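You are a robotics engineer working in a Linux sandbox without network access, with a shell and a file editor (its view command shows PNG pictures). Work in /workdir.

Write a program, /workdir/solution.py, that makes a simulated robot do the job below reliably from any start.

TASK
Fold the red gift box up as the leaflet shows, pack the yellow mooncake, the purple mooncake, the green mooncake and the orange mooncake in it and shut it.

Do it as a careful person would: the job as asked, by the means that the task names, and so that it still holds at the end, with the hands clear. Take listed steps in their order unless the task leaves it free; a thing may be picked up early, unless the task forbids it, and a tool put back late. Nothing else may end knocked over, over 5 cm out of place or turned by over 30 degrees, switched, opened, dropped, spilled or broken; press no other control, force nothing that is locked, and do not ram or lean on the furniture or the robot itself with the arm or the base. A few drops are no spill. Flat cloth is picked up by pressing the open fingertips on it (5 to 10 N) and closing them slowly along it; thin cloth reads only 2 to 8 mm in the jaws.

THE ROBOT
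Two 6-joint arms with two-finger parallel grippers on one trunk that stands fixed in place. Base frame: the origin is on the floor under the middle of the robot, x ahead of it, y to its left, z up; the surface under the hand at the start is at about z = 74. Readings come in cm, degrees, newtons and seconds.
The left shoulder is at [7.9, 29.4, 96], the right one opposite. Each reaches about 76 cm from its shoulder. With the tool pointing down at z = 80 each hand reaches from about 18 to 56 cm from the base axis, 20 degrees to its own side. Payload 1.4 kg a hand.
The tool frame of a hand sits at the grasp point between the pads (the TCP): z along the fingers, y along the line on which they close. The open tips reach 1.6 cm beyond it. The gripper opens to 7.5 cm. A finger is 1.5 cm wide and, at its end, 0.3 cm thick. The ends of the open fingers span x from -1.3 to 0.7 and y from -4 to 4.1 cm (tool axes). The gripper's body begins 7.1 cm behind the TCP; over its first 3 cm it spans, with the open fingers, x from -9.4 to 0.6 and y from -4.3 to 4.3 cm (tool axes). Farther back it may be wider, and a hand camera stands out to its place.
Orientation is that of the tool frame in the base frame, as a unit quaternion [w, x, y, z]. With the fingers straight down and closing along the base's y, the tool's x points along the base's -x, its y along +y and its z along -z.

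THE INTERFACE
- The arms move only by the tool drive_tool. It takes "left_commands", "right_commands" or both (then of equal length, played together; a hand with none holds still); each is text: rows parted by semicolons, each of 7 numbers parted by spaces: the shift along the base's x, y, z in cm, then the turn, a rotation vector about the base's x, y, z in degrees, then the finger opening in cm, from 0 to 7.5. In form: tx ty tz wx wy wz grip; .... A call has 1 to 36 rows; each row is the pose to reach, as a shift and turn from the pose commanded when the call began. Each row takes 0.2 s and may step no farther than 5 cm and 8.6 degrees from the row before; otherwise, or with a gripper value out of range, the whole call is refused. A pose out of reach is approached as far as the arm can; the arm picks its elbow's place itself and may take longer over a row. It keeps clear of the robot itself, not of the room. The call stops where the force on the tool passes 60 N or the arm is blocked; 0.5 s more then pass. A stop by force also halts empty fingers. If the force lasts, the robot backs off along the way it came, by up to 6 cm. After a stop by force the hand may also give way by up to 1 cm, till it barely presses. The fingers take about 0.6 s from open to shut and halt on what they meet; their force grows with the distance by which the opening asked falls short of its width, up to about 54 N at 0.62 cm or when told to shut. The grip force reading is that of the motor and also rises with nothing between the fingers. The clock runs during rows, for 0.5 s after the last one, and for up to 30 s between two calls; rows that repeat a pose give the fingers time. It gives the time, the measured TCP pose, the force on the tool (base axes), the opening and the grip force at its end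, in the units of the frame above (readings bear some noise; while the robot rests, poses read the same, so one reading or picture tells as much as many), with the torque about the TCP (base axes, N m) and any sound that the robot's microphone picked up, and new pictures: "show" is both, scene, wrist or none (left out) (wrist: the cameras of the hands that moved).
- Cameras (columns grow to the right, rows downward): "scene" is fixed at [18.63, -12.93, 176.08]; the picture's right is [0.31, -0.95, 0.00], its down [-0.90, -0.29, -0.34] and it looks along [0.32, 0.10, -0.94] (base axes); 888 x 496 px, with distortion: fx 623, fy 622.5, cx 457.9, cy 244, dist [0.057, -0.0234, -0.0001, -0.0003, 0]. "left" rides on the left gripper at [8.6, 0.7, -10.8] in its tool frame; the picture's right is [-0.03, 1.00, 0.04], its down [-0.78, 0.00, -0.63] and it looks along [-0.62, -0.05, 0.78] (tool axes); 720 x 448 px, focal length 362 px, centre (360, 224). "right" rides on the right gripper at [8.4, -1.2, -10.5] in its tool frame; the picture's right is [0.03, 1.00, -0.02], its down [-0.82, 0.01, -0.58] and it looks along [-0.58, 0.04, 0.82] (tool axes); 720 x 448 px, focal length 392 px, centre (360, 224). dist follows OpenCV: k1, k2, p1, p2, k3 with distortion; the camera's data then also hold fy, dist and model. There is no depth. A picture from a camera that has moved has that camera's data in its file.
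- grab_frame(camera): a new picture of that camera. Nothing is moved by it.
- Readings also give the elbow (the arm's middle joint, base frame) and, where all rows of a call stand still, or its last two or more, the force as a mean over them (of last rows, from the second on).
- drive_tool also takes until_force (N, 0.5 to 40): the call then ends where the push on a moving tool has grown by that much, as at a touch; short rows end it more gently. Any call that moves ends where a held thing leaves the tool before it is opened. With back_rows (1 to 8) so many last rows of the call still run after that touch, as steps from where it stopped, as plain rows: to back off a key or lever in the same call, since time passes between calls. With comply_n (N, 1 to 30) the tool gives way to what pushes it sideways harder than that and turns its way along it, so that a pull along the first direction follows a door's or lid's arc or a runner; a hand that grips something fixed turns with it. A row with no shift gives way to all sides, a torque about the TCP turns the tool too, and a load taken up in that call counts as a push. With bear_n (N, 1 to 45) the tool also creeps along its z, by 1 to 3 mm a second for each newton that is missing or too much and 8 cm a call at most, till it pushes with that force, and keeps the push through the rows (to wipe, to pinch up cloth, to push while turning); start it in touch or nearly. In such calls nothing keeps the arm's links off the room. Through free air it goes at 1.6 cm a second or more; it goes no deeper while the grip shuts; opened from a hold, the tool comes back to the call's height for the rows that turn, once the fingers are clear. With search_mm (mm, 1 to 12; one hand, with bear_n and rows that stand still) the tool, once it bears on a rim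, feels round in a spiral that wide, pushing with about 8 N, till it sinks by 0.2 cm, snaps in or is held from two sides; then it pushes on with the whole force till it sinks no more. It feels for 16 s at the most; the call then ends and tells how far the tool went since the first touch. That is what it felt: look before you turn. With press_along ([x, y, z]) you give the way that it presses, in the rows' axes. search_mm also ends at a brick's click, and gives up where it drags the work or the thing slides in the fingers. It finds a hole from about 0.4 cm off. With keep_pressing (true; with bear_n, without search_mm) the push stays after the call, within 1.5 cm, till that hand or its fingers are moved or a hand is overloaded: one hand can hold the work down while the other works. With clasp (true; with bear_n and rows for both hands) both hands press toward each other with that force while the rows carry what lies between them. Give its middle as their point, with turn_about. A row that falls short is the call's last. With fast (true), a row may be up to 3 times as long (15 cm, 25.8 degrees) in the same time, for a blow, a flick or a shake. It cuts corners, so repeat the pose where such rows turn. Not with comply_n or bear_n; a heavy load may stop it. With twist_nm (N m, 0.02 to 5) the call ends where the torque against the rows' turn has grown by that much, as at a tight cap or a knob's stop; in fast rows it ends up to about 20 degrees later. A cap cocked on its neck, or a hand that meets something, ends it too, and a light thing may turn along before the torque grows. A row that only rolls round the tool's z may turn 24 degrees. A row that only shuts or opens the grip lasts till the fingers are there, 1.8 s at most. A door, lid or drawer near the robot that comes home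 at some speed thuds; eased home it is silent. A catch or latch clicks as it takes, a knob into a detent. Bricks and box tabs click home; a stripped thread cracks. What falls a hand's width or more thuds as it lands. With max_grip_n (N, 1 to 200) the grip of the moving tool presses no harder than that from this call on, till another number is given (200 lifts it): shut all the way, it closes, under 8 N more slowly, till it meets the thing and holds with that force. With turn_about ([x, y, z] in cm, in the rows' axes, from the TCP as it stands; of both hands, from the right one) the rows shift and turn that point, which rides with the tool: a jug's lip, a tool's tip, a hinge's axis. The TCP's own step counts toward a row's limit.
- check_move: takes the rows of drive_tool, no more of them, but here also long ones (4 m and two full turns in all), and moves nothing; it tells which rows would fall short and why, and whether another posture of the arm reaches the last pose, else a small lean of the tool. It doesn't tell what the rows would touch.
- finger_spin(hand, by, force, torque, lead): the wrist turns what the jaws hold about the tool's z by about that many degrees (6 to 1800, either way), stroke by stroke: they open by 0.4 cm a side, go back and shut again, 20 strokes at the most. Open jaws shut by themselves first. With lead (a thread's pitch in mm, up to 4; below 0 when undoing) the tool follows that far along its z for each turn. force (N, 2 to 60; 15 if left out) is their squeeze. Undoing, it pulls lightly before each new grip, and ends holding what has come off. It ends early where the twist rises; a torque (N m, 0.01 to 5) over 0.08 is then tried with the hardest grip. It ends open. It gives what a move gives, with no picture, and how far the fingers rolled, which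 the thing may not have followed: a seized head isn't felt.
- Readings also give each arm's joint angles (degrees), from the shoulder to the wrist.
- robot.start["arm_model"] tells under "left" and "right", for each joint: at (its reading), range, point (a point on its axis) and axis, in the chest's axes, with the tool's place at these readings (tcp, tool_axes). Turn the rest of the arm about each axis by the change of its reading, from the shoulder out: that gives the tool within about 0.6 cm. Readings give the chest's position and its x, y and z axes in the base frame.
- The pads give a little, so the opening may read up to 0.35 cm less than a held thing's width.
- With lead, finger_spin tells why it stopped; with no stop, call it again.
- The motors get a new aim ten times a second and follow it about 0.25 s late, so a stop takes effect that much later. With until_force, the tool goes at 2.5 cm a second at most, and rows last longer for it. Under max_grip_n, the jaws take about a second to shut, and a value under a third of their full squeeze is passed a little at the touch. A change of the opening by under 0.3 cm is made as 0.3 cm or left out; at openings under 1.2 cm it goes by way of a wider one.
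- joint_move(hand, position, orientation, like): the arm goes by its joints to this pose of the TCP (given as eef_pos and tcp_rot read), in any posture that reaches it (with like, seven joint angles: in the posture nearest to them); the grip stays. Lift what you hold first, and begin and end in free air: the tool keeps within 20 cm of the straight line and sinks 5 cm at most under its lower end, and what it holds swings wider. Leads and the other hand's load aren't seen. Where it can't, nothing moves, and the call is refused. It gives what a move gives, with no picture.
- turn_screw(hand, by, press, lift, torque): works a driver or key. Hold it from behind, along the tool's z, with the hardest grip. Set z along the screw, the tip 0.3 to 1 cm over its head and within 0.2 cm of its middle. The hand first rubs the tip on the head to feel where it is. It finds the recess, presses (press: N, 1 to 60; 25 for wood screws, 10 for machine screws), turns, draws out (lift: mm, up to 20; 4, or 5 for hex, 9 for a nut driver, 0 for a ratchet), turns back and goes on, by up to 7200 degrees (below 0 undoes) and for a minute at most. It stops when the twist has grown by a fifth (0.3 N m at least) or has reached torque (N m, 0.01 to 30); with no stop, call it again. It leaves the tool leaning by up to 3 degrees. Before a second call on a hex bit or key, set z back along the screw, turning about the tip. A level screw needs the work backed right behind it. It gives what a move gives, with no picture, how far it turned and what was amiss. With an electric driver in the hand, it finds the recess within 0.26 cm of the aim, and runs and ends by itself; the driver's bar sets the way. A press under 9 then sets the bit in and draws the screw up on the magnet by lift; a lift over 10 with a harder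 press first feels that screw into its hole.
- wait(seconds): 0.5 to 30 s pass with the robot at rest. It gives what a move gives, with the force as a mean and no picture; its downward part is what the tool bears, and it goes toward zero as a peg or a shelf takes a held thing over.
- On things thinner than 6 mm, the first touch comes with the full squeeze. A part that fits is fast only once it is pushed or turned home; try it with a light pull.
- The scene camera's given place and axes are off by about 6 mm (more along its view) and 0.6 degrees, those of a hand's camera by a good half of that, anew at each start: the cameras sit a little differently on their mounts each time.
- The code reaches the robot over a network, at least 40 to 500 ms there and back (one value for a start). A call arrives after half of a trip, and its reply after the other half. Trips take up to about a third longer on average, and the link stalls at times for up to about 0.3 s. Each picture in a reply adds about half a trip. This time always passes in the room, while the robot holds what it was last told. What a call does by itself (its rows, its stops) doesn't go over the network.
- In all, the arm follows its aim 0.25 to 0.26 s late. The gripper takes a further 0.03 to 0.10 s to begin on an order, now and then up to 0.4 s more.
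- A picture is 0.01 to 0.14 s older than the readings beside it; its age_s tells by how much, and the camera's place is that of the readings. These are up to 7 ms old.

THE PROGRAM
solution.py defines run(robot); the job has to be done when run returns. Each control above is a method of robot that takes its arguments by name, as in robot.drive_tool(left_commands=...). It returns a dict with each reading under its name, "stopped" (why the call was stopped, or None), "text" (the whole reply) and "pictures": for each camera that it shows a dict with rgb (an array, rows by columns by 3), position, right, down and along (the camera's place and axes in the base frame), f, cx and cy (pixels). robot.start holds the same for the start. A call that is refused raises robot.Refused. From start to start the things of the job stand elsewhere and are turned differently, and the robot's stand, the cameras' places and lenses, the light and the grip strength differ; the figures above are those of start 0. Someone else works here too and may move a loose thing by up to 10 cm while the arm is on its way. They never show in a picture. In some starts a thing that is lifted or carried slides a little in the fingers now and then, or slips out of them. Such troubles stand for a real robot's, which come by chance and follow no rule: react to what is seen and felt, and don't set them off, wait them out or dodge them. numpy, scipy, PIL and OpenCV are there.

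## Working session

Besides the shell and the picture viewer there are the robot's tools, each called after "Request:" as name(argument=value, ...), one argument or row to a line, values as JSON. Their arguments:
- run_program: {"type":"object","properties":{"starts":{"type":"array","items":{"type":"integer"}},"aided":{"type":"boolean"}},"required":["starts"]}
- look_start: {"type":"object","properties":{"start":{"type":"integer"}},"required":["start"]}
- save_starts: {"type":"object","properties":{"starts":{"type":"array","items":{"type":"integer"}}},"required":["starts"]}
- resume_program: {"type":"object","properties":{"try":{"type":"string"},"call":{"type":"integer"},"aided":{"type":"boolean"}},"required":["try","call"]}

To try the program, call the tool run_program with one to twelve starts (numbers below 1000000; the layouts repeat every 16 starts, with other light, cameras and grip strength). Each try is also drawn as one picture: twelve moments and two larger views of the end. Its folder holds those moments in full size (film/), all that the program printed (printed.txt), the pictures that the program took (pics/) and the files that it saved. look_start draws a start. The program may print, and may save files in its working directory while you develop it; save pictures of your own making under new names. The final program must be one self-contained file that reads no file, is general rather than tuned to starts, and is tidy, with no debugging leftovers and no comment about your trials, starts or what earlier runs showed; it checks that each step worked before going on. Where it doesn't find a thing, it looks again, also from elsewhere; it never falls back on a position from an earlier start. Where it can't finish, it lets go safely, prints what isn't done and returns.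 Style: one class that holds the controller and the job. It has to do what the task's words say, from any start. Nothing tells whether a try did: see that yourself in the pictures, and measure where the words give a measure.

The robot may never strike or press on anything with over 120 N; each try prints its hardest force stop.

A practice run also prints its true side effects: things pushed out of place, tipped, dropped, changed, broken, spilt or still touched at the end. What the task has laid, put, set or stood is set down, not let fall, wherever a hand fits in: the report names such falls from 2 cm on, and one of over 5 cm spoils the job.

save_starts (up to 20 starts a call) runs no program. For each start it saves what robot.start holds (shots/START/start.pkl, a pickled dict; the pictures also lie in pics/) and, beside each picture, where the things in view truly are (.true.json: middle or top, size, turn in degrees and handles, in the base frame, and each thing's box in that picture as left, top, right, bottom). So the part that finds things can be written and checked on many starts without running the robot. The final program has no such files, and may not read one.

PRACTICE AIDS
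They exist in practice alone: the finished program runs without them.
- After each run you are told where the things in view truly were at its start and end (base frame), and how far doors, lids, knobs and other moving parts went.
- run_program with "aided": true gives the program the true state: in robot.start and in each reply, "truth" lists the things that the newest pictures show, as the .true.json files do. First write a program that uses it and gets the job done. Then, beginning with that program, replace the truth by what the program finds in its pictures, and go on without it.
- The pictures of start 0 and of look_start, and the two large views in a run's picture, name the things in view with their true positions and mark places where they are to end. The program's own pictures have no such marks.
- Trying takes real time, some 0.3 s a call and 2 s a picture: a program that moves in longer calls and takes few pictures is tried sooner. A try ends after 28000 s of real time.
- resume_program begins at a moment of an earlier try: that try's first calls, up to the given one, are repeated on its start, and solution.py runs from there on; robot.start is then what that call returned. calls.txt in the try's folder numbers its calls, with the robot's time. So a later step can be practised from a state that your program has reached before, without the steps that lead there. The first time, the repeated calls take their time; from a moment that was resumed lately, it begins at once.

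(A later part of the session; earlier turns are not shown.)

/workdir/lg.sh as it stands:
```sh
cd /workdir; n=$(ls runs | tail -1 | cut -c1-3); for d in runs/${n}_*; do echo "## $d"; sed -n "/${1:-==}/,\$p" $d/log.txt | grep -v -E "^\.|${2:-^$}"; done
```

```bash
cd /workdir && cat src/c_move.py
```

```text
    # ------------------------------------------------------------------------ moving

    def frame(self, hand, place=None):
        """Origin and axes in which a hand's waypoints are given; the right hand's are mirrored."""
        place = self.state if place is None else place
        return np.array(place[:3]), turn(Z * place[3]) * (1, SIDE[hand], 1)

    def tip(self, hand, motors=None, place=None):
        """Where the fingertips are, in the terms of the hand's waypoints."""
        origin, frame = self.frame(hand, place)
        at, axes = true_links(self.state, hand, self.motors(hand) if motors is None else motors)[3]
        return frame.T @ (at - origin), frame.T @ axes * (1, SIDE[hand], 1)

    def solve(self, hand, way, place=None):
        """The motor angles that truly bring the fingertips to a waypoint."""
        origin, frame = self.frame(hand, place)
        error, foot = self.state[ARM[hand]], shoulder(hand)
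        base = turn(error[3:6])
        at = foot + base.T @ (origin + frame @ way.at - foot - error[:3])
        axes = base.T @ (frame @ way.axes * (1, SIDE[hand], 1)) @ turn(-error[12:])
        return solve_arm(hand, at, axes, error[6:12])

    def clearance(self, hand, motors, grip, obstacles, bare=0):
        """The arm's gaps to the cakes and the other arm, the box, the table, the trunk and the leaflet.

        The last `bare` cm of the fingers may touch the box and the table."""
        card, spheres = obstacles
        body = self.body(hand, motors, grip)
        at, radius = body[:, :3], body[:, 3]
        counts = np.r_[np.tile(-FINGER[:, 2] > bare, 2), np.ones(len(body) - 2 * len(FINGER), bool)]
        behind = (at - self.first_place[:3]) @ turn(Z * self.first_place[3])
        gaps = [(cdist(at, spheres[:, :3]) - spheres[:, 3]).min(1) - radius,
                (card.query(at, distance_upper_bound=12)[0] - radius - CARD)[counts],
                (at[:, 2] - radius - self.state[2])[counts]]
        for points, (low, high) in ((at, TRUNK), (behind, LEAFLET)):
            outside = np.maximum(low - points, points - high)
            gaps.append(np.linalg.norm(np.maximum(outside, 0), axis=1) + np.minimum(outside.max(1), 0) - radius)
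        return np.array([gap.min() for gap in gaps])

    def obstacles(self, hand, state=None):
        turns, shifts = panel_frames(self.state if state is None else state)
        card = np.einsum('pij,pj->pi', turns[FACES[0], :, :2], FACES[1]) + shifts[FACES[0]]
        return cKDTree(card), np.vstack([self.body(OTHER[hand]), self.cake_spheres()])

    def room(self, hand, way, obstacles, bare=0, place=None):
        """How freely a hand takes a pose: its least gap, less what it misses the pose by."""
        motors = self.solve(hand, way, place)
        at, axes = self.tip(hand, motors, place)
        miss = 3 * np.linalg.norm(at - way.at) + np.linalg.norm(turn_of(axes @ way.axes.T)) / 5
        return min(self.clearance(hand, motors, way.grip, obstacles, bare).min(), 2) - miss

    def roomiest(self, hand, ways, bare=0, place=None):
        """The first of the poses that leave the most room."""
        obstacles = self.obstacles(hand)
        return max(ways, key=lambda way: round(self.room(hand, way, obstacles, bare, place), 1))

    def command(self, hand, motors, push):
        """The pose to ask for: beyond the wanted one by what the soft joints stick, sag and bend."""
        slope = jacobian(hand, motors)
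        friction = np.array([.3, .3 + .024 * np.linalg.norm(slope[:2, 0]), .9, 1.05, .85, 1])
        bent = np.degrees(slope[:3].T @ (push + .6 * Z) / 100 / STIFFNESS)
        aim = motors + friction * self.drag[hand] + bent + self.trim[hand]
        tip, axes = links(hand, np.clip(aim, LOWEST - 2, HIGHEST + 2))[3]
        return tip - TCP_TO_TIP * axes[:, 2], axes

    def drive(self, hand, poses, **options):
        """One call through as many of the poses as it takes; tells how many are done and why it ended early."""
        origin, axes = self.commanded[hand]
        path, (at, spin) = [], self.commanded[hand]
        for i, (goal, goal_spin, grip) in enumerate(poses[:36]):
            shift, swing = goal - at, turn_of(goal_spin @ spin.T)
            count = 1 + int(max(np.linalg.norm(shift) / 4.8, np.linalg.norm(swing) / 8.4))
            path += [(at + shift * t, turn(swing * t) @ spin, grip, int(i + t)) for t in np.arange(1, count + 1) / count]
            at, spin = goal, goal_spin
        path = path[:36]
        text = ';'.join(' '.join(f'{number:.3f}' for number in (*(at - origin), *turn_of(spin @ axes.T), grip))
                        for at, spin, grip, _ in path)
        self.reading = self.robot.drive_tool(**{hand + '_commands': text}, **options)
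        why = self.reading['stopped'] or ''.join(self.reading[key] for key in self.reading if 'out of reach' in key)
        if not why:
            self.commanded[hand] = path[-1][:2]
            return path[-1][3], ''
        self.commanded[hand] = self.read_tcp(hand)
        self.adrift.add(hand)
        row = re.search(r'row (\d+)', why)
        return path[min(int(row[1]), len(path)) - 1][3] if row else 0, why

    def play(self, hand, rows, **options):
        """Drives a hand through rows of motor angles, opening and push (base axes)."""
        poses = []
        for motors, grip, push in rows:
            self.drag[hand] = np.clip(self.drag[hand] + (motors - self.aim[hand]) / .4, -1, 1)
            self.aim[hand], self.grip[hand], self.push[hand] = motors, grip, push
            poses.append((*self.command(hand, motors, push), grip))
        stops = 0
        while poses:
            done, why = self.drive(hand, poses, **options)
            poses, stops = poses[done:], stops + bool(why)
            if stops > 3 or (self.reading['stopped'] and 'left the tool' not in why):
                self.aim[hand], self.push[hand] = self.motors(hand), np.zeros(3)
                raise Unfinished(f'the {hand} hand was stopped: {why}')

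    def settle(self, hand):
        """Takes up, in free air, what the joints have stayed off their aim."""
        for _ in range(4):
            miss = self.aim[hand] - self.motors(hand)
            if np.linalg.norm(jacobian(hand, self.aim[hand])[:3] @ np.radians(miss)) < .12:
                break
            drag = np.where(np.abs(miss) > .12, np.sign(miss), self.drag[hand])
            self.trim[hand] += np.clip(miss, -1, 1) * np.where(drag * self.drag[hand] > .6, .6, -.4)
            self.drag[hand] = np.where(drag * self.drag[hand] > .6, self.drag[hand], .8 * drag)
            self.play(hand, [(self.aim[hand], self.grip[hand], self.push[hand])])

    def regain(self, hand):
        """After a stop the robot's commanded pose is unknown; a move by the joints sets it anew."""
        at, axes = self.command(hand, self.aim[hand], np.zeros(3))
        x, y, z, w = Rotation.from_matrix(axes).as_quat()
        self.reading = self.robot.joint_move(hand=hand, position=at.tolist(), orientation=[w, x, y, z],
                                             like=self.reading[hand + '_joint angles'])
        self.commanded[hand] = at, axes
        self.adrift.discard(hand)

    def rows(self, hand, ways, speed=1.5, place=None):
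        """Rows along straight lines through the waypoints, at `speed` cm a row."""
        frame = self.frame(hand, place)[1]
        last = Way(*self.tip(hand, self.aim[hand], place), self.grip[hand], frame.T @ self.push[hand])
        rows = []
        for way in ways:
            way = Way(*(old if new is None else np.asarray(new, float) for old, new in zip(last, way)))
            shift, spin, gain = way.at - last.at, turn_of(way.axes @ last.axes.T), way.push - last.push
            count = 1 + int(max(np.linalg.norm(shift) / speed, np.linalg.norm(spin) / 6,
                                np.linalg.norm(gain) / 3, abs(way.grip - last.grip) / 2 / speed))
            for t in np.arange(1, count + 1) / count:
                motors = self.solve(hand, Way(last.at + shift * t, turn(spin * t) @ last.axes), place)
                rows.append((motors, last.grip + (way.grip - last.grip) * t, frame @ (last.push + gain * t)))
            last = way
        return rows

    def move(self, hand, *ways, speed=1.5, place=None, **options):
        self.play(hand, self.rows(hand, ways, speed, place), **options)

    def follow(self, hand, ways):
        """Pushes card along the waypoints, step by step, and harder by as much as the fingertips lag."""
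        extra = 0
        for way in ways:
            along = way.push / (np.linalg.norm(way.push) + 1e-9)
            self.move(hand, way._replace(push=way.push + extra * along), speed=.7)
            slope = jacobian(hand, self.aim[hand])[:3].T @ self.frame(hand)[1] @ along
            lag = (self.tip(hand, self.aim[hand])[0] - self.tip(hand)[0]) @ along
            extra = np.clip(extra + .8 * lag / max(.3, (slope ** 2 / STIFFNESS).sum() / 100), -2, 5)

    @staticmethod
    def sweep(hand, stops):
        """Evenly spaced motor angles through the stops."""
        path = []
        for a, b in zip(stops, stops[1:]):
            rate = jacobian(hand, (a + b) / 2) @ np.radians(b - a)
            count = 1 + int(max(np.linalg.norm(rate[:3]) / 2.5, np.degrees(np.linalg.norm(rate[3:])) / 7,
                                np.abs(b - a).max() / 8))
            path += list(np.linspace(a, b, count + 1)[1:])
        return path

    def route(self, hand, goal, grip):
        """Motor angles through free air to the goal, and the least gaps once the hand is under way."""
        obstacles = self.obstacles(hand)
        ends, grips = (self.aim[hand], goal), (self.grip[hand], grip)
        poses = [links(hand, end)[3] for end in ends]
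        wanted = [min(2, self.clearance(hand, *end, obstacles).min()) for end in zip(ends, grips)]
        chance = np.random.default_rng(0)
        best = None
        for attempt in range(60):
            lift = Z * (2 + attempt % 5 * 4) + chance.normal(size=(2, 3)) * min(attempt // 5 * 2, 7)
            vias = [solve_arm(hand, at + by, axes) for (at, axes), by in zip(poses, lift)] if attempt else []
            path = self.sweep(hand, [ends[0], *vias, ends[1]])
            path = [(motors, grips[2 * i + 2 > len(path)]) for i, motors in enumerate(path)]
            gaps = np.array([self.clearance(hand, *row, obstacles) for row in path])
            steps = np.arange(len(path))
            short = np.minimum(2, np.minimum(wanted[0] + .3 * steps, wanted[1] + .3 * steps[::-1])) - gaps.min(1)
            cost = (np.maximum(short, 0) ** 2).sum() + .02 * len(path)
            if best is None or cost < best[0]:
                best = cost, path, gaps[len(path) // 3:].min(0)
            if short.max() < .3:
                break
        return best[1:]

    def travel(self, hand, way, place=None):
        """Brings the hand to a waypoint, round whatever stands between; an idle other hand makes way."""
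        grip, goal = self.grip[hand] if way.grip is None else way.grip, self.solve(hand, way, place)
        self.idle.discard(hand)
        path, gaps = self.route(hand, goal, grip)
        if gaps[0] < 1.7 and OTHER[hand] in self.idle:
            self.park(OTHER[hand])
            path, gaps = self.route(hand, goal, grip)
        if gaps[[0, 2, 3]].min() < -1:
            raise Unfinished(f'the {hand} hand has no free way')
        self.trim[hand] = np.zeros(6)
        self.play(hand, [(*row, np.zeros(3)) for row in path])
        if hand in self.adrift:
            self.regain(hand)
```

```bash
cd /workdir && cat src/d_job.py
```

```text
    # ------------------------------------------------------------------------ handling

    def park(self, hand):
        self.travel(hand, Way((33, 34, 97), tool(0, 15), 7.5), WORLD)

    @staticmethod
    def gazing(axes, target, distance=30):
        """The waypoint from which the hand's camera has the target in clear view beside the open fingers."""
        return Way(target - axes @ (distance * np.array([-.42, 0, .9]) + (8.4, .8, -12.3)), axes, 7.5)

    def survey(self):
        """Finds the blank and learns, by looking at it from several sides, where the hands truly are."""
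        views = [self.view(camera, picture) for camera, picture in self.robot.start['pictures'].items()]
        self.find_blank(views)
        self.observe(views=views)
        self.first_place = self.state[:4].copy()
        self.park('right')
        for hand in SIDE:
            views = []
            for yaw, ahead, inward, distance in ((-10, 20, 25, 30), (-65, 25, 0, 30), (-30, 25, -15, 34), (15, 10, 25, 34)):
                self.travel(hand, self.gazing(tool(yaw - SIDE[hand] * self.state[3], ahead, inward), (5, 3, 0), distance))
                views.append(self.view(hand))
                self.observe(views=views[-1:])
            self.find_fingertips(views)
            self.park(hand)
        self.observe('scene')
        self.first_place = self.state[:4].copy()

    def hold_down(self, hand, at, axes, grip=6, force=22):
        """Pins the card to the table with both fingertips."""
        spot = np.array([*at, CARD])
        self.travel(hand, Way(spot + 4 * Z, axes, grip))
        self.move(hand, Way(spot + Z), Way(spot), Way(), Way(push=-force * Z), speed=1)

    def hold_floor(self, hand):
        """Pins the box by its floor, on the hand's own side."""
        way = self.roomiest(hand, [Way(np.array([x, 5.5, CARD]), tool(yaw, ahead, inward), 4) for ahead in (28, 35, 20)
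                                   for yaw in (-45, -20, -70, -90) for inward in (0, -12) for x in (0, -1.5, 1.5)], 3.5)
        self.hold_down(hand, way.at[:2], way.axes, way.grip, 28)

    def slide_box(self, hand, goal):
        """Slides the box over the table to a place (x, y, heading) under both fingertips."""
        start, goal = self.state[:4].copy(), np.insert(goal, 2, self.state[2])
        way = Way(np.array([FLOOR_X - 1.2, 0, CARD]), tool(0, 20), 7.5)
        self.hold_down(hand, way.at[:2], way.axes, way.grip, 7)
        span = goal[:3] + turn(Z * goal[3]) @ way.at - start[:3] - turn(Z * start[3]) @ way.at
        push = 6 * span / np.linalg.norm(span) - 7 * Z
        places = np.linspace(start, goal, 3 + int(np.linalg.norm(span) / .8 + abs(goal[3] - start[3]) / 3))
        self.play(hand, [(self.solve(hand, way, place), way.grip, push) for place in places])
        at = self.tip(hand, place=goal)[0] - way.at
        self.state[:4] = goal + np.r_[(self.frame(hand, goal)[1] @ at)[:2], 0, 0]
        self.aim[hand] = self.motors(hand)
        self.let_up(hand)
        self.expect(slide=2)
        self.observe(hand, 'scene')

    def let_up(self, hand, height=4):
        self.move(hand, Way(push=0 * Z), Way(self.tip(hand)[0] + height * Z))
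        self.idle.add(hand)

    def lever(self, hand, panel, spot, length, axes, bias=0):
        """Bends a flat flap up: one finger pins the card at the crease, the other's pad lifts the edge."""
        span = min(7.5, length + 1.6)
        edge = np.array([spot[0], spot[1] + length, 0])

        def tilted(angle, about, reach, **more):
            return Way(about + turn(X * (angle + bias)) @ Y * reach, turn(X * (angle + bias)) @ axes, **more)

        self.park(OTHER[hand])
        beside = tilted(-4.5, edge + .9 * Y, -span / 2, grip=span)
        self.travel(hand, beside._replace(at=beside.at + 4 * Z))
        self.move(hand, Way(beside.at + Z), speed=1)
        self.settle(hand)
        self.move(hand, Way(beside.at - .15 * Z), Way(), Way(push=-2 * Z), Way(beside.at + (0, -1.2, -.15), push=-2 * (Y + Z)), speed=.4)
        edge[1] = self.tip(hand)[0][1] + span / 2
        self.move(hand, tilted(-4, edge, -span / 2, push=-5 * Z), Way(push=-26 * Z))
        for step in range(1, 5):
            span -= .31
            rows = self.rows(hand, [tilted(step - 4.4, edge, -span / 2)] * 3)
            self.play(hand, rows + [(rows[-1][0], span, rows[-1][2])] * 3, max_grip_n=10)
        span = self.width(hand)
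        rows = self.rows(hand, [tilted(angle, edge - span * Y + CARD * Z, span / 2) for angle in np.r_[0:4:.5, 5:48:9j]])
        self.play(hand, [(motors, self.grip[hand], push) for motors, _, push in rows])
        self.dwell(3)
        self.play(hand, [(self.aim[hand], span, -2 * Z)] * 2)
        self.move(hand, Way(self.tip(hand)[0] + Z, grip=7.5, push=0 * Z), Way(self.tip(hand)[0] + 5 * Z))
        self.expect({panel: 18})
        self.inspect(hand, panel)

    def inspect(self, hand, *panels):
        """Looks at these panels, from further sides too while their creases stay in doubt."""
        spin, shift = self.posed(hand, panels[0], {})
        target = spin[:, :2] @ (PANELS[panels[0]].outline.mean(0) * (1, SIDE[hand])) + shift
        obstacles = self.obstacles(hand)
        ways = [self.gazing(tool(yaw, ahead, inward), target, 31) for ahead in (15, 0, 30)
                for yaw, inward in ((-60, 0), (-20, 20), (-95, 0))]
        for way in sorted(ways, key=lambda way: -min(0, round(self.room(hand, way, obstacles) - 1)))[:3]:
            self.travel(hand, way)
            if self.observe(hand, 'scene') > .6 and all(self.doubt[CREASE[name], CREASE[name]] < 16 for name in panels):
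                break
        self.idle.add(hand)

    def squeeze(self, hand, force, opening=0):
        self.play(hand, [(self.aim[hand], opening, self.push[hand])] * 5, max_grip_n=force)

    def dwell(self, seconds=5):
        """Gives a bent crease the time to set."""
        self.reading = self.robot.wait(seconds=seconds)

    def posed(self, hand, panel, angles):
        """The turn and the shift of a panel at these crease angles, in the terms of the hand's waypoints."""
        state = np.r_[WORLD, self.state[4:20]]
        for name, value in angles.items():
            state[CREASE[name]] = value
        mirror = np.array([1, SIDE[hand], 1])
        spin, shift = (part[NAMES.index(panel)] for part in panel_frames(state))
        return mirror[:, None] * spin * mirror, shift * mirror

    def hooked(self, hand, panel, edge, angles, axes, force=0, gap=0, grip=2.5):
        """The waypoint at which the pad of the hindmost finger bears a panel's edge, and later its tip the face."""
        spin, shift = self.posed(hand, panel, angles)
        out = np.cross(Z, PANELS[panel].axis) * (1, SIDE[hand], 1)
        spoke, face = spin @ out, spin[:, 2]
        on_pad = spoke @ out > -axes[:, 2] @ out
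        forward = -np.sign(axes[:, 1] @ out) * axes[:, 1]
        pad = np.cross(forward, np.cross(out, Z)) if on_pad else spoke
        depth = np.interp(spoke @ out, (.25, .7), (1.2, 2))
        at = spin @ (*edge, 0) + shift - depth * pad - (gap + .1) * face + forward * grip / 2
        return Way(at, axes, grip, (force * face - 2 * (spoke[2] < .6) * spoke) * (gap <= 0))

    def against(self, hand, panel, spot, angle, axes, depth=0, gap=0, others=()):
        """The waypoint at which the shut fingers hold a panel at an angle from its outside.

        They touch it near `spot` of the flat blank, `depth` above their tips."""
        state = np.r_[WORLD, self.state[4:20]]
        for name, value in {**dict(others), panel: angle}.items():
            state[CREASE[name]] = value
        index, (_, pivot, hinge, outline) = NAMES.index(panel), PANELS[panel]
        mirror = np.array([1, SIDE[hand], 1])
        spin, shift = (part[index] for part in panel_frames(state))
        spin, spot = mirror[:, None] * spin, np.array([*spot, 0]) * mirror
        edges = FINGER_EDGES @ axes.T @ spin
        level = edges[FINGER_EDGES[:, 2] == -depth]
        weights = np.exp(5 * level[:, 2])
        tip = spot - weights @ level / weights.sum()
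        edges += tip
        over = (BOUNDS[index, :, :2] @ edges[:, :2].T < BOUNDS[index, :, 2:]).all(0)
        tip[2] -= edges[over, 2].max(initial=0) + gap
        strain = max(0, angle - max(self.angle(panel), set_after(angle))) * (gap <= 0)
        force = SPRING * np.ptp(outline @ hinge[:2]) * strain / np.cross(hinge, spot - pivot)[2]
        return Way(spin @ tip + shift * mirror, axes, 0, force * spin[:, 2])

    @staticmethod
    def spread(way, grip):
        """The waypoint with the jaws open and the inner finger where the shut ones were."""
        return way._replace(at=way.at + way.axes[:, 1] * grip / 2, grip=grip)

    @staticmethod
    def on_wing(lid, wing, out, grip, wall=None):
        """The waypoint with the jaws astride a wing, for these slopes of the lid, the wing and the back wall."""
        wall = lid if wall is None else wall
        rise, face = turn(-Y * lid)[:, ::2].T
        spoke, across = cos(wing) * Y + sin(wing) * face, sin(wing) * Y - cos(wing) * face
        along = -cos(12) * spoke + sin(12) * rise
        at = ((FLOOR_X, LID_Y, CARD / 2) + turn(-Y * wall) @ X * WALL + 6.5 * rise + out * spoke
              - across * (grip - CARD) / 2)
        return Way(at, np.array([np.cross(across, along), across, along]).T, grip, face * wall / 30)

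    def lift_back_wall(self, hand):
        """Lifts the lid, and the back wall with it, by one of its wings."""
        helper, wing = OTHER[hand], hand + ' lid wing'
        self.lever(hand, wing, (20, LID_Y), WING, tool(0, 28))
        under = self.on_wing(0, 37, 0, 4.5)
        self.travel(hand, under._replace(at=under.at + 7.5 * Y + 3 * Z))
        self.hold_down(helper, (1, 2), tool(-45, 28))
        self.move(hand, Way(under.at + 7 * Y + .4 * Z), Way(under.at + 4.5 * Y + .4 * Z),
                  self.on_wing(0, 37, 3.5, 4.5), self.on_wing(0, 40, 1.8, 3), self.on_wing(0, 42, 1.8, CARD), speed=.7)
        self.squeeze(hand, 25)
        for part in np.linspace(0, 1, 13)[1:].reshape(3, 4):
            self.move(hand, *(self.on_wing(78 * t, 42, 1.8, 0, 95 * t) for t in part), speed=1)
        self.dwell()
        self.move(hand, Way(grip=3, push=0 * Z), self.on_wing(50, 35, 2.5, 3)._replace(push=0 * Z), Way(self.on_wing(50, 30, 8, 3).at))
        self.expect({wing: 20, 'back wall': 42, 'lid': 0})
        self.observe(hand, helper, 'scene')
        self.let_up(helper)

    def push_back_wall(self, hand, angle=112):
        """Reaches in behind the half-raised back wall and folds it beyond upright."""
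        helper, start = OTHER[hand], self.angle('back wall')

        def behind(angle, gap=0):
            way = self.against(hand, 'back wall', (11.6, 7), angle, tool(0, 0, 60), gap=gap)
            return self.spread(way, 3 * (angle < 85 and not gap))

        entry = np.array([14, 8, 2.1]) if start < 45 else behind(start, 1.5).at
        self.hold_down(helper, (-3.5, 3), tool(-10, 36), 6)
        self.travel(hand, Way(entry + (0, 10, 3), behind(0).axes, 3))
        self.move(hand, Way(entry + 8 * Y), Way(entry))
        self.move(hand, *map(behind, np.linspace(max(50, start), angle, 12)), speed=.7)
        self.dwell(8)
        self.move(hand, *(behind(a, .3) for a in np.linspace(angle, set_after(angle) - 10, 8)))
        self.move(hand, Way(self.tip(hand)[0] + (1, 11, 2)))
        self.expect({'back wall': set_after(angle), 'lid': 0})
        self.inspect(hand, 'back wall')
        self.let_up(helper)

    def push_front_wall(self, hand):
        """Takes the edge of the front wall on a finger's pad and folds the wall over."""
        helper, axes, pressing = OTHER[hand], tool(-90, 22, -30), tool(-90, 27, -5)

        def behind(angle, gap=0):
            force = min(angle / 17, 4.3)
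            return self.hooked(hand, 'front wall', (-FLOOR_X - WALL, 3.5), {'front wall': angle}, axes, force, gap, 6 - min(angle, 60) / 60)

        def on_lid(drop):
            spin, shift = self.posed(helper, 'lid', {'back wall': self.angle('back wall') - drop})
            return Way(spin @ (15.5, 5, CARD + .2) + shift, tool(-70, 27, -12), 0)

        under = self.spread(Way(np.array([-FLOOR_X - WALL, 3.5, .8]), axes), 6)
        self.travel(hand, Way(under.at + (-1.2, 0, 3), axes, 6))
        self.move(hand, Way(under.at - 1.2 * X), speed=.7)
        self.settle(hand)
        self.travel(helper, on_lid(-15))
        self.move(helper, on_lid(0), on_lid(13), speed=.5)
        self.move(hand, Way(under.at + 2.2 * X), speed=.7)
        self.move(helper, on_lid(0), on_lid(-20), speed=.5)
        self.hold_down(helper, (3.8, 7), pressing, 3.5, 30)
        self.expect({'front wall': 20}, spread=5)
        self.observe(hand, helper, 'scene')
        self.follow(hand, map(behind, np.linspace(max(20, self.angle('front wall')), 137, 16)))
        self.move(hand, behind(150)._replace(push=(12, 0, -33)))
        self.dwell(8)
        self.move(hand, *(behind(angle, .5) for angle in range(140, 70, -15)))
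        self.move(hand, Way((-FLOOR_X - 2, 3.5, WALL - 1.5), tool(-90, 22), 7), Way((-FLOOR_X - 4.2, 3.5, WALL - 1.5)), speed=.7)
        self.move(hand, Way(self.tip(hand)[0] + (1, 0, 4)))
        self.expect({'front wall': 85, 'left front ear': -40, 'right front ear': -40})
        self.observe(hand, helper, 'scene')
        self.let_up(helper)

    def fold_ear(self, hand, wall, angle=150):
        """Turns an ear of a standing wall in, and so far beyond that it stays along the floor's edge."""
        ear, end, start = f'{hand} {wall} ear', END[wall], -48 * (wall == 'front')

        def behind(angle, gap=0):
            axes = tool(np.clip((angle - 35) / 2, 0, 50), 0, 55) if end > 0 else tool(-85, 48, np.interp(angle, (50, 140), (-22, 15)))
            spot = 9.4 if end > 0 else -np.interp(angle, (0, 70), (8.1, 9.6))
            return self.against(hand, ear, (spot, EAR_Y + 4.2), angle, axes, 0, gap)

        first = behind(start, 1.2)
        self.travel(hand, first._replace(at=first.at + (0, 5, 3)))
        self.move(hand, Way(first.at + (end, 5, 0)), first)
        self.follow(hand, map(behind, np.arange(angle, start + 10, -14)[::-1]))
        self.dwell()
        self.move(hand, *(behind(a, .3) for a in np.linspace(angle - 10, 60, 6)))
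        self.move(hand, Way(self.tip(hand)[0] + (0, 2, 4)))
        self.expect({ear: set_after(angle)})
        self.inspect(hand, ear)

    def astride_ear(self, hand, wall, fold=90, grip=0):
        ear = hand + ' back ear'
        spin, shift = self.posed(hand, ear, {'back wall': wall, ear: fold})
        return Way(spin @ (8.7, EAR_Y + 3.9, CARD / 2) + shift, tool(0, wall - 40), grip)

    def hold_ear(self, hand):
        """Pinches the back wall's folded ear, the handle by which the wall is righted and the box held."""
        way = self.astride_ear(hand, self.angle('back wall'), self.angle(hand + ' back ear'), 3)
        self.travel(hand, way._replace(at=way.at - 5.5 * way.axes[:, 2]))
        self.move(hand, way, speed=1)
        self.settle(hand)
        self.squeeze(hand, 50)
        self.lower_ear(hand, 72)
        self.inspect(OTHER[hand], OTHER[hand] + ' outer wall')

    def lower_ear(self, hand, wall):
        self.move(hand, *(self.astride_ear(hand, angle)._replace(push=(30 - angle) / 4.5 * Z)
                          for angle in np.linspace(self.angle('back wall'), wall, 6)), speed=.7)
        self.expect({'back wall': wall, hand + ' back ear': 90}, 1, 5)

    def true_wall(self, hand, wall):
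        """Pushes a wall that has sunk back until its ears stand on the floor."""
        panel, end = wall + ' wall', END[wall]

        def behind(angle, gap=0):
            way = self.against(hand, panel, (end * 11.4, 6), angle, tool(0, 0, 60) if end > 0 else tool(-90, 22, -25), gap=gap)
            return way._replace(push=-1.2 * end * X * (gap == 0))

        first = behind(self.angle(panel), 1.2)
        clear = first._replace(at=first.at + ((0, 10, 3) if end > 0 else 4 * Z))
        self.travel(hand, clear)
        self.move(hand, first)
        self.follow(hand, map(behind, (86, 91, 95)))
        self.move(hand, first, clear)
        self.expect({panel: 90}, spread=5)

    def raise_side(self, hand):
        """Stands a side wall up by the edge of its inner half."""
        chain = [f'{hand} {name}' for name in SIDE_WALL]
        start = [self.angle(name) for name in chain]

        def lifted(angle, gap=0):
            angles = dict(zip(chain, np.maximum(start, (angle, angle / 6, 20 * (angle > 5)))))
            return self.hooked(hand, chain[2], (-1, FLOOR_Y + FLAP), angles, tool(0, 22, 32), angle / 90, gap, 4)

        first = lifted(0)
        first.at[2] = max(first.at[2], 1.3)
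        self.travel(hand, Way(first.at + (0, 2.2, 3), first.axes, first.grip))
        self.move(hand, Way(first.at + 2.2 * Y), speed=.7)
        self.settle(hand)
        self.move(hand, first, Way(), Way(), *map(lifted, range(10, 91, 10)), speed=.7)
        self.dwell()
        self.move(hand, *(lifted(angle, .6) for angle in range(80, 39, -10)))
        self.move(hand, Way(self.tip(hand)[0] + (0, 2, 4)))
        self.expect(dict(zip(chain, (55, 5, 12))))
        self.observe(hand, OTHER[hand], 'scene')

    def roll_side(self, hand):
        """Rolls a side wall's inner half over the ears with one finger while the other holds the outer half."""
        chain = [f'{hand} {name}' for name in SIDE_WALL]
        start = [self.angle(name) for name in chain]

        def rolled(outer, bend, lean, gap=0):
            top = max(bend / 3, bend - 90)
            spin, shift = self.posed(hand, chain[2], dict(zip(chain, (outer, top, bend - top))))
            at = spin @ (-.3, FLOOR_Y + FLAP - 1.5, -.2 - gap) + shift
            return self.spread(Way(at, tool(0, 45, lean), push=-3 * Z * (bend > 100)), (10.1 - at[1]) / cos(lean) if bend > 95 else 6)

        first = rolled(start[0], start[1] + start[2], 40, 1.5)
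        self.travel(hand, first._replace(at=first.at + (0, 2, 2)))
        self.move(hand, first)
        self.settle(hand)
        self.move(hand, rolled(55, 15, 40), rolled(60, 20, 40), rolled(70, 25, 40), rolled(82, 28, 40), rolled(86, 50, 40), speed=.7)
        for bend, lean in ((70, 36), (90, 30), (110, 24), (135, 18), (155, 10), (170, 0)):
            self.move(hand, rolled(88, bend, lean), speed=.5, max_grip_n=10)
            if bend == 110 and self.grip[OTHER[hand]] == 0:
                self.lower_ear(OTHER[hand], 91)
        self.squeeze(hand, 10)
        self.squeeze(hand, 30)
        self.dwell()
```

```bash
cd /workdir && sh lg.sh == "settle|follow" | tail -50; ls runs/060_start0 runs/060_start0/pics | head -60; cat runs/060_start0/printed.txt | tail -20
```

```text
## runs/060_start0
== s.hold_ear('right') from call 256 t 512.6
 257 travel r 4.3,9.8,9.5 e -0.3,0.3,-0.5 w3.1   LIM4 
 258 hold_ear r 5.3,9.4,4.6 e 0.1,-0.1,0.1 w3.1   
 263 squeeze r 5.1,9.6,4.1 e -0.1,-0.0,-0.5 w0.2   rbe=90
 264 lower_ear r 2.9,9.9,2.6 e -0.5,0.4,-1.0 w0.2   box(45.4 1.8 74.2 -8 t0) bw=73
 267 OBS ls 0.93 -0.2,-0.6,-0.1,-0.4 fw=91 bw=72 lfe=86 lbe=87 llw=24 low=46 liw=26?(21) rfe=89? rbe=90? riw=21 0.3s
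== s.roll_side('left') from call 267 t 526.4
 269 roll_side l -0.7,19.9,6.6 e -0.4,-0.3,-0.3 w6.0   
 274 roll_side l -0.1,9.4,8.8 e 0.2,0.0,0.2 w6.0   liw=34 lwt=8 lfe=90 low=90 lbe=91
 275 roll_side l 0.8,7.9,8.5 e 1.1,-0.2,1.1 w6.0   liw=43 lwt=13
 276 roll_side l 1.0,7.5,7.4 e 1.3,-0.2,1.3 w6.0   liw=58
 277 roll_side l -0.0,7.6,4.8 e 0.3,-0.0,-0.1 w5.4   liw=95
 278 lower_ear r 2.3,10.0,1.9 e -0.1,0.5,-0.5 w0.3   box(45.1 1.6 74.2 -12 t0) rbe=86 fw=92 liw=107 lwt=11 low=87 lbe=89
 279 roll_side l -0.7,8.0,2.8 e -0.4,-0.0,-0.6 w4.2   rfe=87 liw=128 low=90
 280 roll_side l -0.7,8.3,2.3 e -0.4,-0.3,-0.2 w3.1   lwt=22
 281 roll_side l -0.6,8.6,2.0 e -0.3,-0.4,-0.1 w2.4   liw=126 lwt=35
 282 squeeze l -0.6,9.1,1.8 e -0.3,0.0,-0.3 w1.6   lwt=47
 283 squeeze l -0.7,9.3,1.7 e -0.4,0.2,-0.5 w0.9   liw=123 lwt=57
== s.t1(1.3) from call 284 t 559.1
 285 t1 l 0.6,9.5,1.4 e -1.2,0.3,-0.8 w1.3   box(45.4 1.6 74.2 -13 t0) rfe=85 liw=121
 287 t1 l 0.9,9.4,1.5 e 0.3,-0.1,0.7 w1.3   liw=118
 289 t1 l 0.7,9.3,1.3 e 0.0,-0.2,0.5 w1.3   lwt=59
   F [0.0, -0.3, 18.4]
 291 t1 l -0.1,9.4,0.4 e -0.7,-0.1,-0.4 w1.3   liw=116
   F [1.6, -1.0, 25.4]
   !! {'stopped': 'stopped in row 4 (left hand): the arm was blocked; the commanded pose is now the measured one', 'stops so far': 1}
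 293 t1 l 0.7,9.3,1.5 e 0.0,0.0,0.0 w1.3   
EXC Unfinished('the left hand was stopped: stopped in row 4 (left hand): the arm was blocked; the commanded pose is now the measured one') [('t1', 76), ('move', 731), ('play', 43), ('play', 692)]
runs/060_start0:
at267.pkl
at284.pkl
calls.txt
film
film.png
job_used.py
joints.txt
log.txt
obs267.pkl
pics
printed.txt
solution.py

runs/060_start0/pics:
305_scene.json
305_scene.png
315_left.json
315_left.png
316_scene.json
316_scene.png
336_left.json
336_left.png
338_left.json
338_left.png
340_left.json
340_left.png
342_left.json
342_left.png
```

```bash
cd /workdir && cat sim.py t8.py tr.py mont.py; cat shots/0/pics/*scene*.true.json | head -120
```

```text
from job import *
import traceback,tr
np.set_printoptions(suppress=True,linewidth=220,precision=1)
def fm(v): return ','.join('%.1f'%x for x in v)
class R: pass
class Sim(GiftBoxJob):
    def __init__(s,place=(44,0,74,0),**ang):
        r=R();r.start=tr.start(0);s.aim=None;r.Refused=KeyError
        super().__init__(r);s.state[:4]=place;s.first_place=s.state[:4].copy();s.warn=[];s.set(**ang)
        for h in SIDE: s.aim[h]=s.solve(h,Way((33,34,97),tool(0,15)),WORLD)
    def set(s,**ang):
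        for n,i in CREASE.items():
            a=''.join(x[0] for x in n.split()) if n!='lid' else 'lid'
            if a in ang: s.state[i]=ang[a]
            if n[:4] in('left','righ') and a[1:] in ang: s.state[i]=ang[a[1:]]
    def motors(s,h): return s.aim[h] if s.aim else super().motors(h)
    def width(s,h): return s.grip[h]
    def put(s,h,way,tips=False):
        m=s.solve(h,way);s.aim[h]=m;s.grip[h]=way.grip if way.grip is not None else s.grip[h];at,ax=s.tip(h)
        c=s.clearance(h,m,s.grip[h],s.obstacles(h),0 if tips else 9)
        return np.r_[np.linalg.norm(at-way.at),np.linalg.norm(turn_of(ax@way.axes.T)),c]
    def gaps(s,h,skip=2.0):
        "gap of the hand (without the last cm of the fingers) to each panel"
        b=s.body(h);tip,ax=true_links(s.state,h,s.aim[h])[3];b=b[(b[:,:3]-tip)@ax[:,2]<-skip]
        T,S=panel_frames(s.state);o={}
        for i,n in enumerate(NAMES):
            l=(b[:,:3]-S[i])@T[i];out=np.maximum((BOUNDS[i,:,:2]@l[:,:2].T-BOUNDS[i,:,2:]).max(0),0)
            o[n]=(np.hypot(out,l[:,2]-.15)-.15-b[:,3]).min()
        return o
    def near(s,h,lim=.3,skip=2.0): return ' '.join('%s:%.1f'%(''.join(x[0] for x in n.split()),g) for n,g in s.gaps(h,skip).items() if g<lim)
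    def solve(s,h,way,place=None):
        m=super().solve(h,way,place);at,ax=s.tip(h,m,place)
        s.miss=np.maximum(getattr(s,'miss',0),[np.linalg.norm(at-way.at),np.linalg.norm(turn_of(ax@way.axes.T))]);return m
    def play(s,h,rows,**k):
        who='>'.join(f.name for f in traceback.extract_stack() if f.name not in('play','move','<module>','<lambda>','attempt'))
        ob=s.obstacles(h);c=np.min([s.clearance(h,m,g,ob,0 if who.endswith('travel') else 9) for m,g,_ in rows[::2]+rows[-1:]],0)
        w=' '.join('%s:%.1f'%(n,v) for n,v in zip(('arm','card','table','trunk','leaf'),c) if v<(.3 if n!='card' or who.endswith('travel') else -9))
        if s.miss[0]>.3 or s.miss[1]>5: w+=' miss %.1fcm %.0fdeg'%tuple(s.miss)
        if getattr(s,'watch',None) and not who.endswith('travel'):
            o={}
            for r in rows:
                s.aim[h],s.grip[h]=r[:2]
                for n,g in s.gaps(h).items(): o[n]=min(g,o.get(n,9))
            w+=''.join(' %s:%.1f'%(''.join(x[0] for x in n.split()),g) for n,g in o.items() if g<1.2 and re.search(s.watch,n))
        if w: s.warn.append('%s %s %s'%(who,h[0],w))
        s.miss=np.zeros(2);s.aim[h],s.grip[h],s.push[h]=rows[-1]
    def settle(s,h): pass
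    def view(s,*a): pass
    def observe(s,*a,**k): s.doubt=np.diag(np.minimum(np.diag(s.doubt),1));return .9
    def dwell(s,*a): pass
from sim import *
s=Sim((45,0,74,0),bw=47,fw=91,fe=87,be=87,lw=25,low=46,iw=21);s.watch='wing|front|back wall|lid'
s.hold_ear('right');s.set(bw=91);print(s.near('right',1.2));s.roll_side('left');print(*s.warn,sep='\n')
import json,pickle,numpy as np
def truth(i):
    T={}
    for c in ['scene','right','left']:
        d=json.load(open(f'/workdir/shots/{i}/pics/000_{c}.true.json'))
        for k,v in d.items():
            if isinstance(v,list):
                for e in v: T[e['name']]=e
    return T
def start(i): return pickle.load(open(f'/workdir/shots/{i}/start.pkl','rb'))
import cv2,numpy as np,sys
def mont(files,out='/workdir/v/m.png',cols=2,w=None,flip=True):
    ims=[]
    for f in files:
        im=cv2.imread(f)
        if flip and ('_left' in f or '_right' in f): im=np.ascontiguousarray(im[::-1,::-1])
        im=np.clip(255*(im/255.)**0.75,0,255).astype(np.uint8)
        if w: im=cv2.resize(im,(w,int(im.shape[0]*w/im.shape[1])),interpolation=cv2.INTER_AREA)
        cv2.putText(im,'/'.join(f.split('/')[-3::2]),(4,14),0,0.5,(0,255,255),1)
        ims.append(im)
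    H=max(i.shape[0] for i in ims);W=max(i.shape[1] for i in ims)
    rows=(len(ims)+cols-1)//cols
    m=np.zeros((rows*H,cols*W,3),np.uint8)
    for k,i in enumerate(ims): m[k//cols*H:k//cols*H+i.shape[0],k%cols*W:k%cols*W+i.shape[1]]=i
    cv2.imwrite(out,m)
if __name__=='__main__':
    mont(sys.argv[3:],cols=int(sys.argv[1]),w=int(sys.argv[2]) or None)
{"time_s": 0.0, "things": [{"name": "red gift box", "centre": [41.1, 4.8, 74.2], "size": [19.6, 12.8, 0.3], "yaw": -88.0, "tilt": 0, "foot_top_z": [74.0, 74.3], "box": [332, 247, 467, 331]}, {"name": "yellow mooncake", "centre": [48.2, 31.4, 75.2], "size": [5.3, 5.3, 2.4], "yaw": -49.0, "tilt": 0, "foot_top_z": [74.0, 76.4]}, {"name": "red gift box inside", "top": [41.5, 4.8, 74.3], "size": [15.2, 10.1], "yaw": -88.0}, {"name": "purple mooncake", "centre": [59.1, -26.0, 75.2], "size": [5.3, 5.3, 2.4], "yaw": -62.0, "tilt": 0, "foot_top_z": [74.0, 76.4], "box": [585, 233, 626, 272]}, {"name": "green mooncake", "centre": [50.6, 41.9, 75.2], "size": [5.3, 5.3, 2.4], "yaw": 158.0, "tilt": 0, "foot_top_z": [74.0, 76.4]}, {"name": "orange mooncake", "centre": [30.7, -20.9, 75.2], "size": [5.3, 5.3, 2.4], "yaw": 83.0, "tilt": 0, "foot_top_z": [74.0, 76.4], "box": [511, 382, 555, 429]}, {"name": "red gift box right front ear", "centre": [32.0, -7.8, 74.2], "handles": [[32.5, -10.1, 74.2]], "moves": "turns", "axis": [-1.0, -0.03, 0.0], "pivot": [31.7, -5.0, 74.2], "now": -0.0, "shut_open": [90.0, 0.0]}, {"name": "red gift box front wall", "centre": [31.6, 4.5, 74.2], "moves": "turns", "axis": [-0.03, 1.0, 0.0], "pivot": [34.7, 4.6, 74.2], "now": 0.0, "shut_open": [90.0, 0.0], "box": [320, 318, 405, 378]}, {"name": "red gift box left front ear", "centre": [31.3, 16.9, 74.2], "handles": [[31.6, 19.2, 74.2]], "moves": "turns", "axis":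 [1.0, 0.03, 0.0], "pivot": [31.2, 14.0, 74.2], "now": -0.0, "shut_open": [90.0, 0.0], "box": [291, 310, 333, 353]}, {"name": "red gift box left wall top", "centre": [40.6, 21.3, 74.2], "moves": "turns", "axis": [1.0, 0.03, 0.0], "pivot": [40.6, 20.9, 74.2], "now": 0.0, "shut_open": [90.0, 0.0], "box": [293, 238, 323, 305]}, {"name": "red gift box left outer wall", "centre": [40.7, 17.8, 74.2], "moves": "turns", "axis": [1.0, 0.03, 0.0], "pivot": [40.8, 14.6, 74.2], "now": 0.0, "shut_open": [90.0, 0.0], "box": [296, 237, 358, 317]}, {"name": "red gift box left inner wall", "centre": [40.5, 24.7, 74.2], "handles": [[40.4, 27.0, 74.2]], "moves": "turns", "axis": [1.0, 0.03, 0.0], "pivot": [40.6, 21.6, 74.2], "now": 0.0, "shut_open": [90.0, 0.0], "box": [260, 230, 319, 304]}, {"name": "red gift box right outer wall", "centre": [41.5, -8.2, 74.2], "moves": "turns", "axis": [-1.0, -0.03, 0.0], "pivot": [41.4, -5.0, 74.2], "now": 0.0, "shut_open": [90.0, 0.0], "box": [462, 278, 503, 356]}, {"name": "red gift box right wall top", "centre": [41.6, -11.7, 74.2], "moves": "turns", "axis": [-1.0, -0.03, 0.0], "pivot": [41.6, -11.3, 74.2], "now": 0.0, "shut_open": [90.0, 0.0], "box": [484, 289, 506, 360]}, {"name": "red gift box right inner wall", "centre": [41.7, -15.1, 74.2], "handles": [[41.7, -17.4, 74.2]], "moves": "turns", "axis": [-1.0, -0.03, 0.0], "pivot": [41.6, -12.0, 74.2], "now": 0.0, "shut_open": [90.0, 0.0], "box": [487, 290, 541, 369]}, {"name": "red gift box left back ear", "centre": [50.1, 17.4, 74.2], "handles": [[49.7, 19.8, 74.2]], "moves": "turns", "axis": [1.0, 0.03, 0.0], "pivot": [50.4, 14.6, 74.2], "now": 0.0, "shut_open": [90.0, 0.0], "box": [328, 212, 371, 246]}]}
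```

```bash
cd /workdir && python3 mont.py 2 720 runs/060_start0/pics/336_left.png runs/060_start0/pics/342_left.png; ls runs/060_start0/film
```

```text
00_512s.png
01_512s.png
02_513s.png
03_513s.png
04_513s.png
05_527s.png
06_527s.png
07_559s.png
08_559s.png
09_559s.png
10_568s.png
11_568s.png
```

View /workdir/v/m.png

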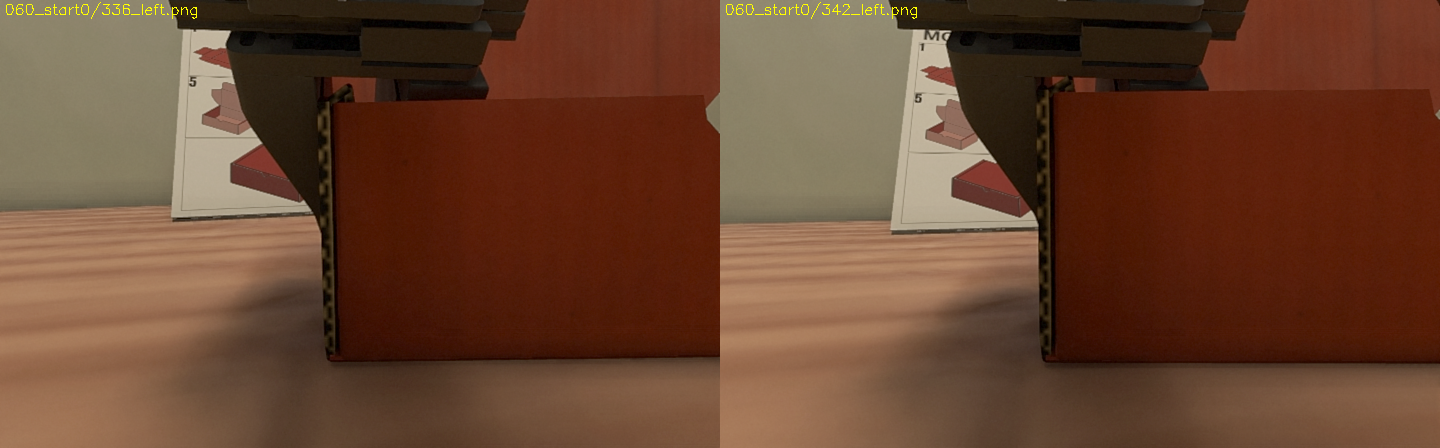

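View /workdir/runs/060_start0/film.png

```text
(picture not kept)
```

```bash
cd /workdir && grep -l "lwt" runs/*/log.txt; for r in 055 056 057 058 059; do echo "## $r"; grep -E "lwt|bw=|==" runs/${r}_start0/log.txt | tail -22 | cut -c1-170; done
```

```text
runs/006_start4/log.txt
runs/019_start0/log.txt
runs/035_start0/log.txt
runs/036_start0/log.txt
runs/037_start0/log.txt
runs/038_start0/log.txt
runs/039_start0/log.txt
runs/050_start0/log.txt
runs/051_start0/log.txt
runs/054_start0/log.txt
runs/055_start0/log.txt
runs/056_start0/log.txt
runs/057_start0/log.txt
runs/058_start0/log.txt
runs/059_start0/log.txt
runs/060_start0/log.txt
## 055
== s.hold_floor('right') from call 190 t 389.5
== s.fold_ear('left','front') from call 193 t 401.0
 215 OBS ls 0.83 -0.1,-0.6,-0.2,-0.1 fw=82 bw=47 lfe=85 llw=26 liw=21 rfe=90? rbe=88? riw=20 0.3s
== s.fold_ear('left','back') from call 215 t 434.8
 218 follow l 8.2,13.4,3.2 e 0.0,-0.3,0.3 w0.0 F0.5 leaf:-0.5 LIM3 bw=66 lbe=13
 220 follow l 6.6,12.7,4.5 e 0.1,0.2,0.2 w0.0 F0.3  bw=70 lbe=33
 222 follow l 5.7,10.8,4.9 e -0.2,-0.0,0.0 w0.0 F0.7  bw=65 lbe=76
 223 follow l 5.4,9.6,5.1 e -0.3,-0.2,0.1 w0.0 F0.8  bw=58 lbe=97
 225 follow l 5.5,7.6,4.7 e -0.5,-0.2,-0.1 w0.0 F0.6  bw=54 lbe=124
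 226 follow l 6.0,6.6,4.4 e -0.3,-0.2,-0.0 w0.0 F0.8  bw=50 lbe=136
 227 follow l 6.8,5.9,3.8 e 0.0,0.0,-0.1 w0.0 F1.0  bw=47 lbe=149
 233 OBS ls 0.86 0.1,-0.6,-0.2,-0.2 fw=81 bw=47 lfe=84 lbe=87 llw=25 liw=21 rfe=90? rbe=89? riw=20 0.2s
== s.raise_side('left') from call 233 t 466.7
 240 raise_sid l -0.7,4.9,12.8 e 0.3,-0.3,0.5 w3.9   low=87 lwt=8 lfe=89 liw=34
 242 raise_sid l -1.0,16.0,9.8 e -0.0,0.0,0.0 w3.9   low=48 lwt=1 lfe=84 liw=21
 246 OBS lrs 0.74 -0.6,-0.3,-0.1,-0.3 fw=79 bw=45 lfe=87 lbe=87 llw=27 low=47 lwt=7?(1) liw=16?(21) rfe=89? rbe=85? riw=20 2.5s
== s.true_wall('left','front') from call 246 t 493.6
== s.let_up('right') from call 252 t 507.1
== s.inspect('left','left outer wall') from call 253 t 510.4
 256 OBS ls 0.86 -0.4,-0.5,-0.1,-0.2 fw=91 bw=46 lfe=87 lbe=87 llw=25 low=46 lwt=3? liw=21? rfe=89? rbe=89? riw=21 0.5s
== s.hold_ear('right') from call 256 t 512.4
 264 hold_ear r 0.2,10.3,1.2 e -2.2,0.8,-1.2 w0.2   box(42.4 1.5 74.2 -5 t0) bw=87 rbe=92
## 056
== s.hold_ear('right') from call 256 t 512.6
 264 hold_ear r 2.6,9.4,2.5 e 0.2,-0.1,0.2 w0.2   box(45.6 2.4 74.2 -9 t0) bw=76
 267 OBS ls 0.93 -0.1,-0.7,-0.1,0.2 fw=91 bw=76 lfe=86 lbe=87 llw=24 low=46 liw=24?(21) rfe=89? rbe=90? riw=21 0.4s
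== s.roll_side('left') from call 267 t 527.1
 271 roll_side l -1.0,9.4,8.7 e 0.0,0.2,-0.0 w6.0   liw=33 lwt=8 lfe=90 low=90 lbe=90
 273 roll_side l -1.0,8.3,7.5 e 0.0,0.3,0.0 w6.0   liw=48 lwt=15
 281 roll_side l -1.3,8.2,2.9 e -0.3,-0.3,0.5 w3.9   lwt=21
 283 roll_side l -1.3,8.3,2.8 e -0.3,-0.8,0.7 w3.7   liw=116 lwt=27
 285 squeeze l -1.2,8.7,2.8 e -0.2,-0.4,0.7 w3.0   lwt=34
 287 roll_side l -0.9,8.8,12.0 e 0.3,0.1,0.2 w4.0   liw=67 bw=80 lwt=14 lfe=87
 290 OBS lrs 0.84 -0.1,-0.7,-0.1,-0.2 fw=90 bw=79 lfe=86? lbe=87 llw=24? low=31 lwt=87?(14) liw=78?(67) rfe=85?(89) rbe=88? riw=22 0.8s
## 057
== s.hold_ear('right') from call 256 t 512.6
 264 hold_ear r 1.1,10.3,0.9 e -1.3,0.8,-1.5 w0.2   box(44.5 1.7 74.2 -8 t0) bw=92
 267 OBS ls 0.90 -0.1,-0.8,-0.1,-0.2 fw=91 bw=91 lfe=86 lbe=86 llw=25 low=45 liw=24? rfe=89? rbe=90? riw=20 0.4s
== s.roll_side('left') from call 267 t 527.5
 272 roll_side l 0.9,9.3,8.2 e 1.9,1.4,0.8 w6.0   box(44.8 0.9 74.2 -10 t0) liw=32 lwt=9 llw=166 low=90
 273 roll_side l 0.7,8.4,7.4 e 1.7,0.8,1.3 w6.0   liw=44 lwt=18 llw=172
 274 roll_side l 0.8,8.0,6.6 e 1.8,0.5,1.9 w5.7   liw=56 lwt=21
 276 roll_side l -0.9,8.1,2.5 e 0.1,-0.4,0.0 w3.3   liw=133 lwt=17 low=90
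 277 roll_side l -1.0,8.3,2.1 e 0.0,-0.7,0.0 w2.3   liw=135 lwt=24
 278 squeeze l -0.9,8.6,2.1 e 0.1,-0.5,0.0 w2.0   liw=132 lwt=32
 279 squeeze l -1.0,9.0,2.0 e 0.0,-0.1,-0.1 w0.9   liw=124 lwt=54
 281 squeeze l -1.0,9.1,2.0 e 0.0,-0.0,-0.1 w0.8   lwt=57
## 058
== s.roll_side('left') from call 267 t 527.8
 275 roll_side l 6.5,11.8,7.7 e 4.5,3.8,4.3 w4.5   liw=32 lwt=7 low=76
 276 roll_side l 6.7,12.2,7.2 e 4.7,3.7,4.7 w3.3   liw=44 llw=96 lwt=13 low=67
== s.t1(1.3) from call 280 t 555.7
 283 t1 l 9.6,13.2,5.5 e 3.2,0.6,4.7 w1.2   box(46.0 0.2 74.2 -16 t0) liw=72 llw=65 lwt=9 low=46
## 059
== s.roll_side('left') from call 267 t 527.8
 273 roll_side l 3.5,11.3,9.0 e 3.8,3.6,2.9 w5.9   liw=10 lwt=-3 low=90
 274 roll_side l 3.9,10.9,8.4 e 4.2,3.2,3.6 w5.6   liw=15 llw=134 lwt=1
 275 roll_side l 4.0,10.7,7.0 e 4.3,2.7,3.6 w4.2   liw=18 llw=148 lwt=5
 276 roll_side l 4.0,10.4,6.8 e 4.3,1.9,4.2 w3.2   liw=23 llw=159 lwt=7
 277 roll_side l 3.8,10.2,6.4 e 4.1,1.1,4.3 w2.2   liw=31 llw=168 lwt=10
== s.t1(1.3) from call 280 t 555.6
 281 t1 l 4.0,11.0,4.8 e 2.2,1.1,2.6 w1.3   liw=30 lwt=12
 286 view liw=26 lwt=9
 291 t1 l 3.5,12.9,0.0 e 0.0,0.0,0.0 w1.4   llw=153 lwt=3
```

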